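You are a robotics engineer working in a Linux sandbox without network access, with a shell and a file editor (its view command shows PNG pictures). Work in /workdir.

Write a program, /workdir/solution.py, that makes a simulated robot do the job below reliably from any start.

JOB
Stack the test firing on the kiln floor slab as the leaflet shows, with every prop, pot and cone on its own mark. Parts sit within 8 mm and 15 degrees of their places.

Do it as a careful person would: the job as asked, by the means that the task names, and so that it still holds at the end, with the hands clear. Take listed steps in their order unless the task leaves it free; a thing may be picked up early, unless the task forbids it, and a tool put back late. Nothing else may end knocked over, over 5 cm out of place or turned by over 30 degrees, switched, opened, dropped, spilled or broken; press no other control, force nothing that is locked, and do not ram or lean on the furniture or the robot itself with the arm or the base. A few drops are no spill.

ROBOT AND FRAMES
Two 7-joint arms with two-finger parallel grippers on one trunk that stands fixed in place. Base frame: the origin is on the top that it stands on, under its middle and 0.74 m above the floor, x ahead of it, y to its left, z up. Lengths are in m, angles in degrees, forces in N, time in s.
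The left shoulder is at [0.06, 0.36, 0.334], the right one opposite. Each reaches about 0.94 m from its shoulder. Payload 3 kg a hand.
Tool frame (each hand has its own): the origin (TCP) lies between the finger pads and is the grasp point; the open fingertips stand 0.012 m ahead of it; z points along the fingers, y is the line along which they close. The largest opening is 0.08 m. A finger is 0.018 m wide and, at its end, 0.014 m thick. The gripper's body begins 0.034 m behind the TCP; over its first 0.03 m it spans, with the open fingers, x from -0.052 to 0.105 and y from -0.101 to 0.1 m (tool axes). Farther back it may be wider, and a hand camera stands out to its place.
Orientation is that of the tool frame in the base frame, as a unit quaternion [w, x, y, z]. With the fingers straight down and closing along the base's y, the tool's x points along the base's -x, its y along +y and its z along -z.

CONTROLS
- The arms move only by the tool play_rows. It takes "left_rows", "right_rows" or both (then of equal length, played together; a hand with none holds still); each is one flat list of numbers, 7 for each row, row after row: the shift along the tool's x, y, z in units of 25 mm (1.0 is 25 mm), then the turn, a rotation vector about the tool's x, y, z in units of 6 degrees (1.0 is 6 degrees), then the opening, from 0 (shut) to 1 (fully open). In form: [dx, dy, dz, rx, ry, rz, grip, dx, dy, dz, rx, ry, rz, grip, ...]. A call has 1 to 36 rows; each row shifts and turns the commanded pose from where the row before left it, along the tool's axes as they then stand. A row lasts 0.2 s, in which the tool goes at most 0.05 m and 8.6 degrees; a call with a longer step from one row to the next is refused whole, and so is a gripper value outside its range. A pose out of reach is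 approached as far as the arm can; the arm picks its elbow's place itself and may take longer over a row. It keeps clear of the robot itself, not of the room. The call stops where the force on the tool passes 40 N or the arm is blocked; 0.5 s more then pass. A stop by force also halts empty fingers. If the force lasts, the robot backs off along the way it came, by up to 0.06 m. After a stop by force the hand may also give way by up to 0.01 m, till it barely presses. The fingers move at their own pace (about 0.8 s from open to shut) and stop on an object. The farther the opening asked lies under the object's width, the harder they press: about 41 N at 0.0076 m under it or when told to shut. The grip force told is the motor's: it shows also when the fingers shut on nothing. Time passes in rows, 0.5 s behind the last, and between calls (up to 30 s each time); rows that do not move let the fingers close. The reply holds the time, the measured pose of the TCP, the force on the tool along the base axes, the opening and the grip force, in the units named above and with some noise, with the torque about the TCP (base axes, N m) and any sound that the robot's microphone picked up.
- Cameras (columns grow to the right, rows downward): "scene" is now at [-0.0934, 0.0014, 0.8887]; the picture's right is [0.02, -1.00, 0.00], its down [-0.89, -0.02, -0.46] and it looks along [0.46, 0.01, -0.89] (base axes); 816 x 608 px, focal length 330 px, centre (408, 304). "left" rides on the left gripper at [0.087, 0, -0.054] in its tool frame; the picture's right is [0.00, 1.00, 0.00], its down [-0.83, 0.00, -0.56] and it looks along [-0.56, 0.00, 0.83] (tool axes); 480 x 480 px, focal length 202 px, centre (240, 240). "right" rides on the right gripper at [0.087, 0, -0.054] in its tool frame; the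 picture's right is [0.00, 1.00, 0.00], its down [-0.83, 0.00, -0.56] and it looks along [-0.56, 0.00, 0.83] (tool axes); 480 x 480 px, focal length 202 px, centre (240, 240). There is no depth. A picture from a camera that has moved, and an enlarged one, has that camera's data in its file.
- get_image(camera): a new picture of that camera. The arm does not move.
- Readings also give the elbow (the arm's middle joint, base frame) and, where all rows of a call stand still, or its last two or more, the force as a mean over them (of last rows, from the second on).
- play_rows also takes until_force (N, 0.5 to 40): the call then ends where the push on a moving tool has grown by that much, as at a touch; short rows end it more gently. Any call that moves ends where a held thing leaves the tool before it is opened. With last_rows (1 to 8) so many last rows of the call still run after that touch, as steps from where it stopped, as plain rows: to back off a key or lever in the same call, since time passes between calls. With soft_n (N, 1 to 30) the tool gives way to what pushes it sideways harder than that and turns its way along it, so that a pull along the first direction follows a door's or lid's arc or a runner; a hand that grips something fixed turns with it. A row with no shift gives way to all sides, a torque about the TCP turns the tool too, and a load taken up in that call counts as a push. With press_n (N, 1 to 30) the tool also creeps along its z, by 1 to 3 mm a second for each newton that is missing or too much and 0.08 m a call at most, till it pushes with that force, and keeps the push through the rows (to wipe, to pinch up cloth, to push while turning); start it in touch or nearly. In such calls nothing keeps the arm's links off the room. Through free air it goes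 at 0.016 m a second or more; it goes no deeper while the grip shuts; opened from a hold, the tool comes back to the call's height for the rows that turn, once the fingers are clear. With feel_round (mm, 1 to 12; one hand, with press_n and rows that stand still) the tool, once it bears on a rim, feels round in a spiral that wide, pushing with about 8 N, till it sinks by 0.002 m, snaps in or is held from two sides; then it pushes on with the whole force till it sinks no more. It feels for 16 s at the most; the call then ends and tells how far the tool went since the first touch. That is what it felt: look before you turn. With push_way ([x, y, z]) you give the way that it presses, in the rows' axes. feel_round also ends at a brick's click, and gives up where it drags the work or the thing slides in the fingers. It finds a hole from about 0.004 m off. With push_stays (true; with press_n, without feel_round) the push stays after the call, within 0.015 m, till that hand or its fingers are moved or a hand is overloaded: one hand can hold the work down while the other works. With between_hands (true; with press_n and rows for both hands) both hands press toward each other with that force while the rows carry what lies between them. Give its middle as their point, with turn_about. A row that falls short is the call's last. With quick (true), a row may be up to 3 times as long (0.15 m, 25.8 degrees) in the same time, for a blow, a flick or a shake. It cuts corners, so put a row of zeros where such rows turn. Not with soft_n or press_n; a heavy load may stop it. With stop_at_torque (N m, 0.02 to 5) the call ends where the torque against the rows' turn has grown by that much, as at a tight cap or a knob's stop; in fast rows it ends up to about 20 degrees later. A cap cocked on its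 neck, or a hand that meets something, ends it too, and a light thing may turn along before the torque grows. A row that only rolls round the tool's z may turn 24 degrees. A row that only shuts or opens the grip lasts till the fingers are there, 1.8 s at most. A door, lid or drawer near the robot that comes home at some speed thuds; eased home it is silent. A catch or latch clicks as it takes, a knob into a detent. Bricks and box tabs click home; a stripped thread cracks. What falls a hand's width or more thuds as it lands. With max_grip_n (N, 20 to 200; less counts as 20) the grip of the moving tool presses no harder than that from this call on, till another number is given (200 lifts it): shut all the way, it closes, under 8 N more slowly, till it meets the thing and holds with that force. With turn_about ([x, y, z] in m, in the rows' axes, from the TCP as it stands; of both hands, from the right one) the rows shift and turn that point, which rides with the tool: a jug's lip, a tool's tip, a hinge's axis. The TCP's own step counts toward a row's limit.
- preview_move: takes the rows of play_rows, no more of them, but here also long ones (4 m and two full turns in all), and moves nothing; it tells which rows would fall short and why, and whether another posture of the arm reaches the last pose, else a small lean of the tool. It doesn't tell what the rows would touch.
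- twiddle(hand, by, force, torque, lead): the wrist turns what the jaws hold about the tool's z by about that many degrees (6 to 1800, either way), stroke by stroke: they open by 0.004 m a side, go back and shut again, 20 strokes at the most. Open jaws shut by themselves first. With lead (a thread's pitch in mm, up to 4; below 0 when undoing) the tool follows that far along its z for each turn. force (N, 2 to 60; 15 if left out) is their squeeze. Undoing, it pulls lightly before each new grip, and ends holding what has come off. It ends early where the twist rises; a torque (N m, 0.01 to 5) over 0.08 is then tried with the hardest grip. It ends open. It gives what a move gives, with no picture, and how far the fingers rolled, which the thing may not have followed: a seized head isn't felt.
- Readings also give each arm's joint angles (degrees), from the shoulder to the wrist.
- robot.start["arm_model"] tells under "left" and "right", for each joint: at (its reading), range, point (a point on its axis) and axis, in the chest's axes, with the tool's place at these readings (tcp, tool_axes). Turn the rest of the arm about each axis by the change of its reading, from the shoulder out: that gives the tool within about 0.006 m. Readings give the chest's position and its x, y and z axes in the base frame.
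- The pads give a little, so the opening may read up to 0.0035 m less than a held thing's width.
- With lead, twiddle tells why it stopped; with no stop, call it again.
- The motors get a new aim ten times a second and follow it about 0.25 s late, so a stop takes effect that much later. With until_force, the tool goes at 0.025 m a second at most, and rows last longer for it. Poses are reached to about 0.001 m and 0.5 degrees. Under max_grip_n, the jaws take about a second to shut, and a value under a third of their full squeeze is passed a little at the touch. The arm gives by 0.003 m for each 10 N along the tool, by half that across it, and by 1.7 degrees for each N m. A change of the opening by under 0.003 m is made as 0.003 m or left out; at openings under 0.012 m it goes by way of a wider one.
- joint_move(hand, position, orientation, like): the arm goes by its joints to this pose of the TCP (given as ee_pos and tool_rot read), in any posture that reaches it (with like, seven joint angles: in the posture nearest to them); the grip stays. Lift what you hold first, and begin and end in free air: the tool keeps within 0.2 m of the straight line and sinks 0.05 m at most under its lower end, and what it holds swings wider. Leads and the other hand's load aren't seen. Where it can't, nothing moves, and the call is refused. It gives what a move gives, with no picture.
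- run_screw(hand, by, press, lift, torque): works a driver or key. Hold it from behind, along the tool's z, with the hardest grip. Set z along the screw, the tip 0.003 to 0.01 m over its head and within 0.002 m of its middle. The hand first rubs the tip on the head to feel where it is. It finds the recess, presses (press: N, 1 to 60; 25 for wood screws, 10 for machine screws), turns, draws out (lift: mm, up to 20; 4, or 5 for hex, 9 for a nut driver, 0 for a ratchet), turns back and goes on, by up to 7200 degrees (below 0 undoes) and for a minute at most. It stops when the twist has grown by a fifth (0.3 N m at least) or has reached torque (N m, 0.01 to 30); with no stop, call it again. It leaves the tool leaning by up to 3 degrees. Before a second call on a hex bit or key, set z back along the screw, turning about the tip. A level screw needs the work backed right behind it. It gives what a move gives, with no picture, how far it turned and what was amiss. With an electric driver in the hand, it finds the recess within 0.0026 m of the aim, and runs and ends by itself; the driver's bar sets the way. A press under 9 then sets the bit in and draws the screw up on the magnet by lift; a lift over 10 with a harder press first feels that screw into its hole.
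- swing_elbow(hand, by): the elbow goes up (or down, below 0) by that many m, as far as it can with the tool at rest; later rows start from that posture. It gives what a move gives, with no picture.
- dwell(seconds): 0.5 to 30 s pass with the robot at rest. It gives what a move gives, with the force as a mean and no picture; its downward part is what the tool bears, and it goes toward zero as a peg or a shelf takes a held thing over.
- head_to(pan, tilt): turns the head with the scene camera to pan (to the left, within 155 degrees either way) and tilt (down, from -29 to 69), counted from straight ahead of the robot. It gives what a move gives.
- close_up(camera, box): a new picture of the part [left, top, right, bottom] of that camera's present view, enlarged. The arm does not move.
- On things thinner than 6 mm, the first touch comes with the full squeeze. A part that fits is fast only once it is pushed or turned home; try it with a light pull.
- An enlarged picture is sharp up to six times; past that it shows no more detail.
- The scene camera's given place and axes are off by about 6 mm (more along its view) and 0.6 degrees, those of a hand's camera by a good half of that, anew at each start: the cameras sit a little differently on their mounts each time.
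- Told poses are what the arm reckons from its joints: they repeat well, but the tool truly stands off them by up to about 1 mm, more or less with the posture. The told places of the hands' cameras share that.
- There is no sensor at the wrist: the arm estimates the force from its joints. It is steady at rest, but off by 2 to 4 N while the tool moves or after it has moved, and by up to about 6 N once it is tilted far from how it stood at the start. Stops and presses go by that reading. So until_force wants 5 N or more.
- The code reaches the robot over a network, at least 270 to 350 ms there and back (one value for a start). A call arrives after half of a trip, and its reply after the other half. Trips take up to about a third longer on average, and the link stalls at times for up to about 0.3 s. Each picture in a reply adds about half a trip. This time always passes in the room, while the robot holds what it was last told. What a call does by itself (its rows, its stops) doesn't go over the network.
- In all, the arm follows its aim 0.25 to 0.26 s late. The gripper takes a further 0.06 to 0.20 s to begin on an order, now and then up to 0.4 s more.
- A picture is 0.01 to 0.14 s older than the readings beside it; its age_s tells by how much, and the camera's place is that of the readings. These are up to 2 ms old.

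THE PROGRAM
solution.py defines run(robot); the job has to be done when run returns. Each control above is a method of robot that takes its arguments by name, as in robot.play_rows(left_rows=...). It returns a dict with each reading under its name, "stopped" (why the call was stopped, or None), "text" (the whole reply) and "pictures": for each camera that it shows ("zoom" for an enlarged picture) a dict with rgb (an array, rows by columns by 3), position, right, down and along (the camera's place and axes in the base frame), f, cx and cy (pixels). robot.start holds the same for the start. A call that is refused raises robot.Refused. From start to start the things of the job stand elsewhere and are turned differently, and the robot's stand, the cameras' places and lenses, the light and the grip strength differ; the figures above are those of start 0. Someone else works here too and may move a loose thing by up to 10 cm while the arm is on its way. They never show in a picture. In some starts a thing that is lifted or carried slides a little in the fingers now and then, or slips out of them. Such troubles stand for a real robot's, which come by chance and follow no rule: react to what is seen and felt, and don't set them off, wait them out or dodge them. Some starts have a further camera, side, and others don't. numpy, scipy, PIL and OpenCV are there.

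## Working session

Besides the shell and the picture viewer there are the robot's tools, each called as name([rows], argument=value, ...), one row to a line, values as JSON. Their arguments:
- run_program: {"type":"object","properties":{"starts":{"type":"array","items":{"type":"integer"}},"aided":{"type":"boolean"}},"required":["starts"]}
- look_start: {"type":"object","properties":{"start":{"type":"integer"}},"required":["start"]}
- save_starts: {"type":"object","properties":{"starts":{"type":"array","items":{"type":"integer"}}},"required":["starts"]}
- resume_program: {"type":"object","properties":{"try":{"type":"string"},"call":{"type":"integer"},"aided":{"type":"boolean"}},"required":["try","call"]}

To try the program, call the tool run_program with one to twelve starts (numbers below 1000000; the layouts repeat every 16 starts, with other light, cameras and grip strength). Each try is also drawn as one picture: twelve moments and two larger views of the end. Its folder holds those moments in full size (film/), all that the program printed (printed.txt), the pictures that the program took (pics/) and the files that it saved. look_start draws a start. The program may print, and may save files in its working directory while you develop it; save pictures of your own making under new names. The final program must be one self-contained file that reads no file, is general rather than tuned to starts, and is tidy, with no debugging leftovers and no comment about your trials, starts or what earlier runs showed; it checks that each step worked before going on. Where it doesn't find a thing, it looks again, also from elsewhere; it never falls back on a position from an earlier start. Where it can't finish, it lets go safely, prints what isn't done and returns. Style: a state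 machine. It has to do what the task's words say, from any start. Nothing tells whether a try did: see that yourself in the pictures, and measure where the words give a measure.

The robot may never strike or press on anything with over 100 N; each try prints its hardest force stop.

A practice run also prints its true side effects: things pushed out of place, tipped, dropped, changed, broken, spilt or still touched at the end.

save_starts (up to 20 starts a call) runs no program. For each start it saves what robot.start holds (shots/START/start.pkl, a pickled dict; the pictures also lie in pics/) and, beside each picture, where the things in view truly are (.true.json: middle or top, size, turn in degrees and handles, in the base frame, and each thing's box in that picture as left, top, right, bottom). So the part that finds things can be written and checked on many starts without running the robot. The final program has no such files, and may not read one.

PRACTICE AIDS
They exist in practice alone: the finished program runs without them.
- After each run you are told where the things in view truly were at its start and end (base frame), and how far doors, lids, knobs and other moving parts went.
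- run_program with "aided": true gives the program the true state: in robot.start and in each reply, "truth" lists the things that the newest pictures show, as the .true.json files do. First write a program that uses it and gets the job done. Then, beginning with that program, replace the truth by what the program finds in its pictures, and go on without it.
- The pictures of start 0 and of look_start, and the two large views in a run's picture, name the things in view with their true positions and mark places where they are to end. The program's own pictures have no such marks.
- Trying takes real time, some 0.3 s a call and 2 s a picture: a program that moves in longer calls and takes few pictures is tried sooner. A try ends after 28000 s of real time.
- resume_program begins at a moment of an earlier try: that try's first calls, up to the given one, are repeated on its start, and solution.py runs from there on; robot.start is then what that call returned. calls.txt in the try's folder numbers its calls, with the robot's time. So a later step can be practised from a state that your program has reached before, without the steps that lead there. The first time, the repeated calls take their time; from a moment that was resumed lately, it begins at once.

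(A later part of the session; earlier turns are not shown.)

run_program(starts=[8052,9604,2004,10010,10023,10045,10059])

```text
start 8052: the program ran to its end; ended at 752 s after 453 calls; force stops 0; side effects: none; picture: runs/031_start8052/film.png
truly, at the start (base frame, m): kiln floor slab middle [0.455, -0.014, 0.009], turned 82.0 degrees; kiln prop middle [0.678, -0.223, 0.03], turned -99.0 degrees; kiln prop middle [0.632, -0.12, 0.03], turned -37.0 degrees; kiln prop middle [0.689, -0.16, 0.03], turned 85.0 degrees; round kiln shelf middle [0.466, -0.252, 0.033], turned 90.0 degrees; green bud vase middle [0.586, 0.402, 0.016], turned 7.0 degrees; blue test beaker middle [0.645, -0.061, 0.02], turned -74.0 degrees; red thumb pot middle [0.344, 0.303, 0.016], turned 84.0 degrees; yellow brush jar middle [0.443, 0.233, 0.03], turned -72.0 degrees; cone holder middle [0.616, 0.06, 0.008], turned -150.0 degrees; pink firing cone middle [0.625, 0.251, 0.037], turned 94.0 degrees; white firing cone middle [0.621, 0.306, 0.037], turned 94.0 degrees; teal firing cone middle [0.629, 0.196, 0.037], turned 94.0 degrees; test ware board middle [0.526, 0.244, 0.005], turned 94.0 degrees; kiln furniture board middle [0.508, -0.252, 0.015], turned 90.0 degrees
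truly, at the end (base frame, m): kiln floor slab middle [0.455, -0.014, 0.009], turned 82.0 degrees; kiln prop middle [0.475, -0.066, 0.048], turned -69.0 degrees; kiln prop middle [0.4, -0.006, 0.048], turned -172.0 degrees; kiln prop middle [0.49, 0.029, 0.048], turned 85.0 degrees; round kiln shelf middle [0.456, -0.014, 0.082], turned 82.0 degrees; green bud vase middle [0.422, -0.057, 0.042], turned -157.0 degrees; blue test beaker middle [0.435, 0.036, 0.038], turned -179.0 degrees; red thumb pot middle [0.425, -0.051, 0.105], turned 117.0 degrees; yellow brush jar middle [0.436, 0.031, 0.107], turned 34.0 degrees; cone holder middle [0.501, -0.023, 0.094], turned 82.0 degrees; pink firing cone middle [0.497, -0.053, 0.119], turned 65.0 degrees; white firing cone middle [0.501, -0.024, 0.119], turned 124.0 degrees; teal firing cone middle [0.505, 0.006, 0.119], turned -40.0 degrees
The test firing is stacked.

start 9604: the program ran to its end; ended at 722 s after 450 calls; force stops 0; side effects: none; picture: runs/031_start9604/film.png
truly, at the start (base frame, m): kiln floor slab middle [0.455, -0.014, 0.009], turned 82.0 degrees; kiln prop middle [0.678, -0.223, 0.03], turned -99.0 degrees; kiln prop middle [0.632, -0.12, 0.03], turned -37.0 degrees; kiln prop middle [0.689, -0.16, 0.03], turned 85.0 degrees; round kiln shelf middle [0.466, -0.252, 0.033], turned 90.0 degrees; green bud vase middle [0.586, 0.402, 0.016], turned 7.0 degrees; blue test beaker middle [0.645, -0.061, 0.02], turned -74.0 degrees; red thumb pot middle [0.344, 0.303, 0.016], turned 84.0 degrees; yellow brush jar middle [0.443, 0.233, 0.03], turned -72.0 degrees; cone holder middle [0.616, 0.06, 0.008], turned -150.0 degrees; pink firing cone middle [0.625, 0.251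, 0.037], turned 94.0 degrees; white firing cone middle [0.621, 0.306, 0.037], turned 94.0 degrees; teal firing cone middle [0.629, 0.196, 0.037], turned 94.0 degrees; kiln furniture board middle [0.508, -0.252, 0.015], turned 90.0 degrees; test ware board middle [0.526, 0.244, 0.005], turned 94.0 degrees
truly, at the end (base frame, m): kiln floor slab middle [0.455, -0.014, 0.009], turned 82.0 degrees; kiln prop middle [0.476, -0.067, 0.048], turned -84.0 degrees; kiln prop middle [0.4, -0.005, 0.048], turned -142.0 degrees; kiln prop middle [0.49, 0.03, 0.048], turned 85.0 degrees; round kiln shelf middle [0.456, -0.014, 0.082], turned 81.0 degrees; green bud vase middle [0.422, -0.057, 0.042], turned -142.0 degrees; blue test beaker middle [0.436, 0.035, 0.038], turned 1.0 degrees; red thumb pot middle [0.424, -0.052, 0.105], turned 143.0 degrees; yellow brush jar middle [0.436, 0.031, 0.107], turned -146.0 degrees; cone holder middle [0.503, -0.02, 0.094], turned 81.0 degrees; pink firing cone middle [0.498, -0.05, 0.119], turned 64.0 degrees; white firing cone middle [0.503, -0.021, 0.119], turned 124.0 degrees; teal firing cone middle [0.508, 0.009, 0.119], turned -41.0 degrees
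The test firing is stacked.

start 2004: the program ran to its end; ended at 842 s after 493 calls; force stops 0; side effects: none; picture: runs/031_start2004/film.png
truly, at the start (base frame, m): kiln floor slab middle [0.455, -0.015, 0.009], turned 81.0 degrees; kiln prop middle [0.678, -0.223, 0.03], turned -99.0 degrees; kiln prop middle [0.632, -0.12, 0.03], turned -37.0 degrees; kiln prop middle [0.689, -0.16, 0.03], turned 85.0 degrees; round kiln shelf middle [0.465, -0.252, 0.033], turned 90.0 degrees; green bud vase middle [0.586, 0.401, 0.016], turned 7.0 degrees; blue test beaker middle [0.645, -0.061, 0.02], turned -74.0 degrees; red thumb pot middle [0.344, 0.303, 0.016], turned 84.0 degrees; yellow brush jar middle [0.443, 0.233, 0.03], turned -72.0 degrees; cone holder middle [0.616, 0.06, 0.008], turned -150.0 degrees; pink firing cone middle [0.625, 0.251, 0.037], turned 94.0 degrees; white firing cone middle [0.621, 0.306, 0.037], turned 94.0 degrees; teal firing cone middle [0.63, 0.196, 0.037], turned 94.0 degrees; test ware board middle [0.526, 0.244, 0.005], turned 94.0 degrees; kiln furniture board middle [0.507, -0.252, 0.015], turned 90.0 degrees; firing leaflet middle [0.235, -0.001, 0.133], turned 91.0 degrees
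truly, at the end (base frame, m): kiln floor slab middle [0.455, -0.015, 0.009], turned 81.0 degrees; kiln prop middle [0.476, -0.067, 0.048], turned 36.0 degrees; kiln prop middle [0.4, -0.006, 0.048], turned 8.0 degrees; kiln prop middle [0.489, 0.029, 0.048], turned 85.0 degrees; round kiln shelf middle [0.456, -0.014, 0.082], turned 81.0 degrees; green bud vase middle [0.422, -0.057, 0.042], turned -113.0 degrees; blue test beaker middle [0.436, 0.036, 0.038], turned 1.0 degrees; red thumb pot middle [0.424, -0.05, 0.105], turned 168.0 degrees; yellow brush jar middle [0.438, 0.031, 0.107], turned 35.0 degrees; cone holder middle [0.502, -0.022, 0.094], turned 82.0 degrees; pink firing cone middle [0.497, -0.052, 0.119], turned 64.0 degrees; white firing cone middle [0.502, -0.022, 0.119], turned 64.0 degrees; teal firing cone middle [0.506, 0.008, 0.119], turned 25.0 degrees
Setback: stopped in row 4 (left hand): the held thing left the tool; the commanded pose is now the measured one
The test firing is stacked.

start 10010: the program ran to its end; ended at 614 s after 378 calls; force stops 0; side effects: none; picture: runs/031_start10010/film.png
truly, at the start (base frame, m): kiln floor slab middle [0.422, 0.08, 0.009], turned 96.0 degrees; kiln prop middle [0.575, -0.348, 0.03], turned -153.0 degrees; kiln prop middle [0.624, -0.141, 0.03], turned -127.0 degrees; kiln prop middle [0.622, -0.24, 0.03], turned -15.0 degrees; round kiln shelf middle [0.403, -0.199, 0.033], turned 88.0 degrees; green bud vase middle [0.499, 0.309, 0.033], turned 122.0 degrees; blue test beaker middle [0.472, 0.246, 0.029], turned 165.0 degrees; red thumb pot middle [0.626, 0.352, 0.019], turned 29.0 degrees; yellow brush jar middle [0.23, 0.35, 0.021], turned -123.0 degrees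; cone holder middle [0.582, 0.045, 0.008], turned -32.0 degrees; pink firing cone middle [0.55, 0.29, 0.037], turned 90.0 degrees; white firing cone middle [0.55, 0.345, 0.037], turned 90.0 degrees; teal firing cone middle [0.55, 0.235, 0.037], turned 90.0 degrees; kiln furniture board middle [0.445, -0.2, 0.015], turned 88.0 degrees; test ware board middle [0.45, 0.29, 0.005], turned 90.0 degrees
truly, at the end (base frame, m): kiln floor slab middle [0.422, 0.08, 0.009], turned 96.0 degrees; kiln prop middle [0.454, 0.034, 0.048], turned -107.0 degrees; kiln prop middle [0.366, 0.074, 0.048], turned 173.0 degrees; kiln prop middle [0.445, 0.13, 0.048], turned -15.0 degrees; round kiln shelf middle [0.424, 0.08, 0.082], turned 96.0 degrees; green bud vase middle [0.4, 0.029, 0.042], turned -88.0 degrees; blue test beaker middle [0.391, 0.124, 0.038], turned 89.0 degrees; red thumb pot middle [0.401, 0.035, 0.105], turned -76.0 degrees; yellow brush jar middle [0.392, 0.118, 0.107], turned -63.0 degrees; cone holder middle [0.468, 0.084, 0.094], turned 96.0 degrees; pink firing cone middle [0.471, 0.054, 0.119], turned 45.0 degrees; white firing cone middle [0.468, 0.084, 0.119], turned 90.0 degrees; teal firing cone middle [0.465, 0.114, 0.119], turned 45.0 degrees
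The test firing is stacked.

start 10023: the program ran to its end; ended at 823 s after 501 calls; force stops 0; side effects: none; picture: runs/031_start10023/film.png
truly, at the start (base frame, m): kiln floor slab middle [0.45, 0.008, 0.009], turned 96.0 degrees; kiln prop middle [0.564, -0.216, 0.039], turned -71.0 degrees; kiln prop middle [0.613, -0.415, 0.03], turned -36.0 degrees; kiln prop middle [0.671, -0.272, 0.03], turned -55.0 degrees; round kiln shelf middle [0.45, -0.23, 0.033], turned 92.0 degrees; green bud vase middle [0.675, 0.286, 0.024], turned 95.0 degrees; blue test beaker middle [0.413, 0.405, 0.02], turned -132.0 degrees; red thumb pot middle [0.671, 0.178, 0.016], turned -92.0 degrees; yellow brush jar middle [0.308, 0.302, 0.015], turned -75.0 degrees; cone holder middle [0.454, 0.281, 0.017], turned -152.0 degrees; pink firing cone middle [0.59, 0.243, 0.037], turned 90.0 degrees; white firing cone middle [0.59, 0.298, 0.037], turned 90.0 degrees; teal firing cone middle [0.59, 0.188, 0.037], turned 90.0 degrees; kiln furniture board middle [0.492, -0.228, 0.015], turned 92.0 degrees; test ware board middle [0.49, 0.243, 0.005], turned 90.0 degrees; yellow painting shirt middle [0.261, 0.48, 0.033], its own corners (two of the hem, then the upper outer ends) [[0.345, 0.49, 0.002], [0.275, 0.476, 0.001], [0.216, 0.578, 0.001], [0.321, 0.406, 0.001]], the middle of its top edge [0.174, 0.506, 0.002], 21% lying open
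truly, at the end (base frame, m): kiln floor slab middle [0.45, 0.008, 0.009], turned 96.0 degrees; kiln prop middle [0.394, 0.002, 0.048], turned 154.0 degrees; kiln prop middle [0.482, -0.037, 0.048], turned -5.0 degrees; kiln prop middle [0.472, 0.059, 0.048], turned -55.0 degrees; round kiln shelf middle [0.45, 0.009, 0.082], turned 96.0 degrees; green bud vase middle [0.428, -0.041, 0.042], turned 140.0 degrees; blue test beaker middle [0.417, 0.051, 0.038], turned -133.0 degrees; red thumb pot middle [0.428, -0.035, 0.105], turned 177.0 degrees; yellow brush jar middle [0.42, 0.048, 0.107], turned 72.0 degrees; cone holder middle [0.495, 0.013, 0.094], turned 95.0 degrees; pink firing cone middle [0.498, -0.017, 0.119], turned 59.0 degrees; white firing cone middle [0.495, 0.012, 0.119], turned 60.0 degrees; teal firing cone middle [0.493, 0.043, 0.119], turned 74.0 degrees
The test firing is stacked.

start 10045: the program ran to its end; ended at 692 s after 420 calls; force stops 0; side effects: none; picture: runs/031_start10045/film.png
truly, at the start (base frame, m): kiln floor slab middle [0.467, -0.003, 0.009], turned 94.0 degrees; kiln prop middle [0.463, -0.386, 0.03], turned 34.0 degrees; kiln prop middle [0.664, 0.11, 0.03], turned -177.0 degrees; kiln prop middle [0.64, -0.2, 0.039], turned -150.0 degrees; round kiln shelf middle [0.474, -0.224, 0.033], turned 89.0 degrees; green bud vase middle [0.316, 0.268, 0.016], turned 84.0 degrees; blue test beaker middle [0.687, 0.201, 0.02], turned -51.0 degrees; red thumb pot middle [0.611, -0.081, 0.019], turned -110.0 degrees; yellow brush jar middle [0.514, 0.389, 0.021], turned 24.0 degrees; cone holder middle [0.449, 0.231, 0.017], turned -30.0 degrees; pink firing cone middle [0.6, 0.24, 0.037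], turned 90.0 degrees; white firing cone middle [0.6, 0.295, 0.037], turned 90.0 degrees; teal firing cone middle [0.6, 0.185, 0.037], turned 90.0 degrees; test ware board middle [0.5, 0.24, 0.005], turned 90.0 degrees; kiln furniture board middle [0.516, -0.225, 0.015], turned 89.0 degrees; firing leaflet middle [0.23, -0.006, 0.133], turned 84.0 degrees
truly, at the end (base frame, m): kiln floor slab middle [0.467, -0.003, 0.009], turned 94.0 degrees; kiln prop middle [0.498, -0.05, 0.048], turned 34.0 degrees; kiln prop middle [0.412, -0.007, 0.048], turned 124.0 degrees; round kiln shelf middle [0.469, -0.002, 0.082], turned 93.0 degrees; green bud vase middle [0.444, -0.052, 0.042], turned -23.0 degrees; blue test beaker middle [0.437, 0.042, 0.038], turned -36.0 degrees; red thumb pot middle [0.445, -0.045, 0.105], turned -110.0 degrees; yellow brush jar middle [0.441, 0.039, 0.107], turned -81.0 degrees; cone holder middle [0.514, 0.002, 0.094], turned 93.0 degrees; pink firing cone middle [0.515, -0.027, 0.119], turned 58.0 degrees; white firing cone middle [0.514, 0.003, 0.119], turned 59.0 degrees; teal firing cone middle [0.513, 0.033, 0.119], turned 90.0 degrees
The test firing is stacked.

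start 10059: the program ran to its end; ended at 653 s after 412 calls; force stops 0; side effects: none; picture: runs/031_start10059/film.png
truly, at the start (base frame, m): kiln floor slab middle [0.449, 0.116, 0.009], turned 88.0 degrees; kiln prop middle [0.674, -0.14, 0.03], turned -153.0 degrees; kiln prop middle [0.648, -0.012, 0.03], turned -38.0 degrees; kiln prop middle [0.611, -0.284, 0.03], turned 100.0 degrees; round kiln shelf middle [0.458, -0.14, 0.033], turned 90.0 degrees; green bud vase middle [0.384, 0.364, 0.033], turned 56.0 degrees; blue test beaker middle [0.662, 0.248, 0.02], turned 152.0 degrees; red thumb pot middle [0.66, 0.399, 0.019], turned -72.0 degrees; yellow brush jar middle [0.321, 0.434, 0.021], turned -29.0 degrees; cone holder middle [0.651, 0.101, 0.008], turned -64.0 degrees; pink firing cone middle [0.612, 0.376, 0.037], turned 98.0 degrees; white firing cone middle [0.604, 0.431, 0.037], turned 98.0 degrees; teal firing cone middle [0.619, 0.322, 0.037], turned 98.0 degrees; test ware board middle [0.513, 0.362, 0.005], turned 98.0 degrees; kiln furniture board middle [0.5, -0.14, 0.015], turned 90.0 degrees; firing leaflet middle [0.228, 0.115, 0.133], turned 89.0 degrees
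truly, at the end (base frame, m): kiln floor slab middle [0.449, 0.116, 0.009], turned 88.0 degrees; kiln prop middle [0.479, 0.164, 0.048], turned -48.0 degrees; kiln prop middle [0.393, 0.117, 0.048], turned 7.0 degrees; kiln prop middle [0.476, 0.066, 0.048], turned 149.0 degrees; round kiln shelf middle [0.45, 0.117, 0.082], turned 88.0 degrees; green bud vase middle [0.42, 0.071, 0.042], turned 70.0 degrees; blue test beaker middle [0.423, 0.164, 0.038], turned 153.0 degrees; red thumb pot middle [0.422, 0.076, 0.105], turned -133.0 degrees; yellow brush jar middle [0.425, 0.16, 0.107], turned -164.0 degrees; cone holder middle [0.495, 0.115, 0.094], turned 88.0 degrees; pink firing cone middle [0.494, 0.085, 0.119], turned 143.0 degrees; white firing cone middle [0.495, 0.114, 0.119], turned 113.0 degrees; teal firing cone middle [0.496, 0.145, 0.119], turned -52.0 degrees; test ware board middle [0.513, 0.362, 0.005], turned 98.0 degrees
Setback: stopped in row 4 (right hand): the held thing left the tool; the commanded pose is now the measured one
The test firing is stacked.
```

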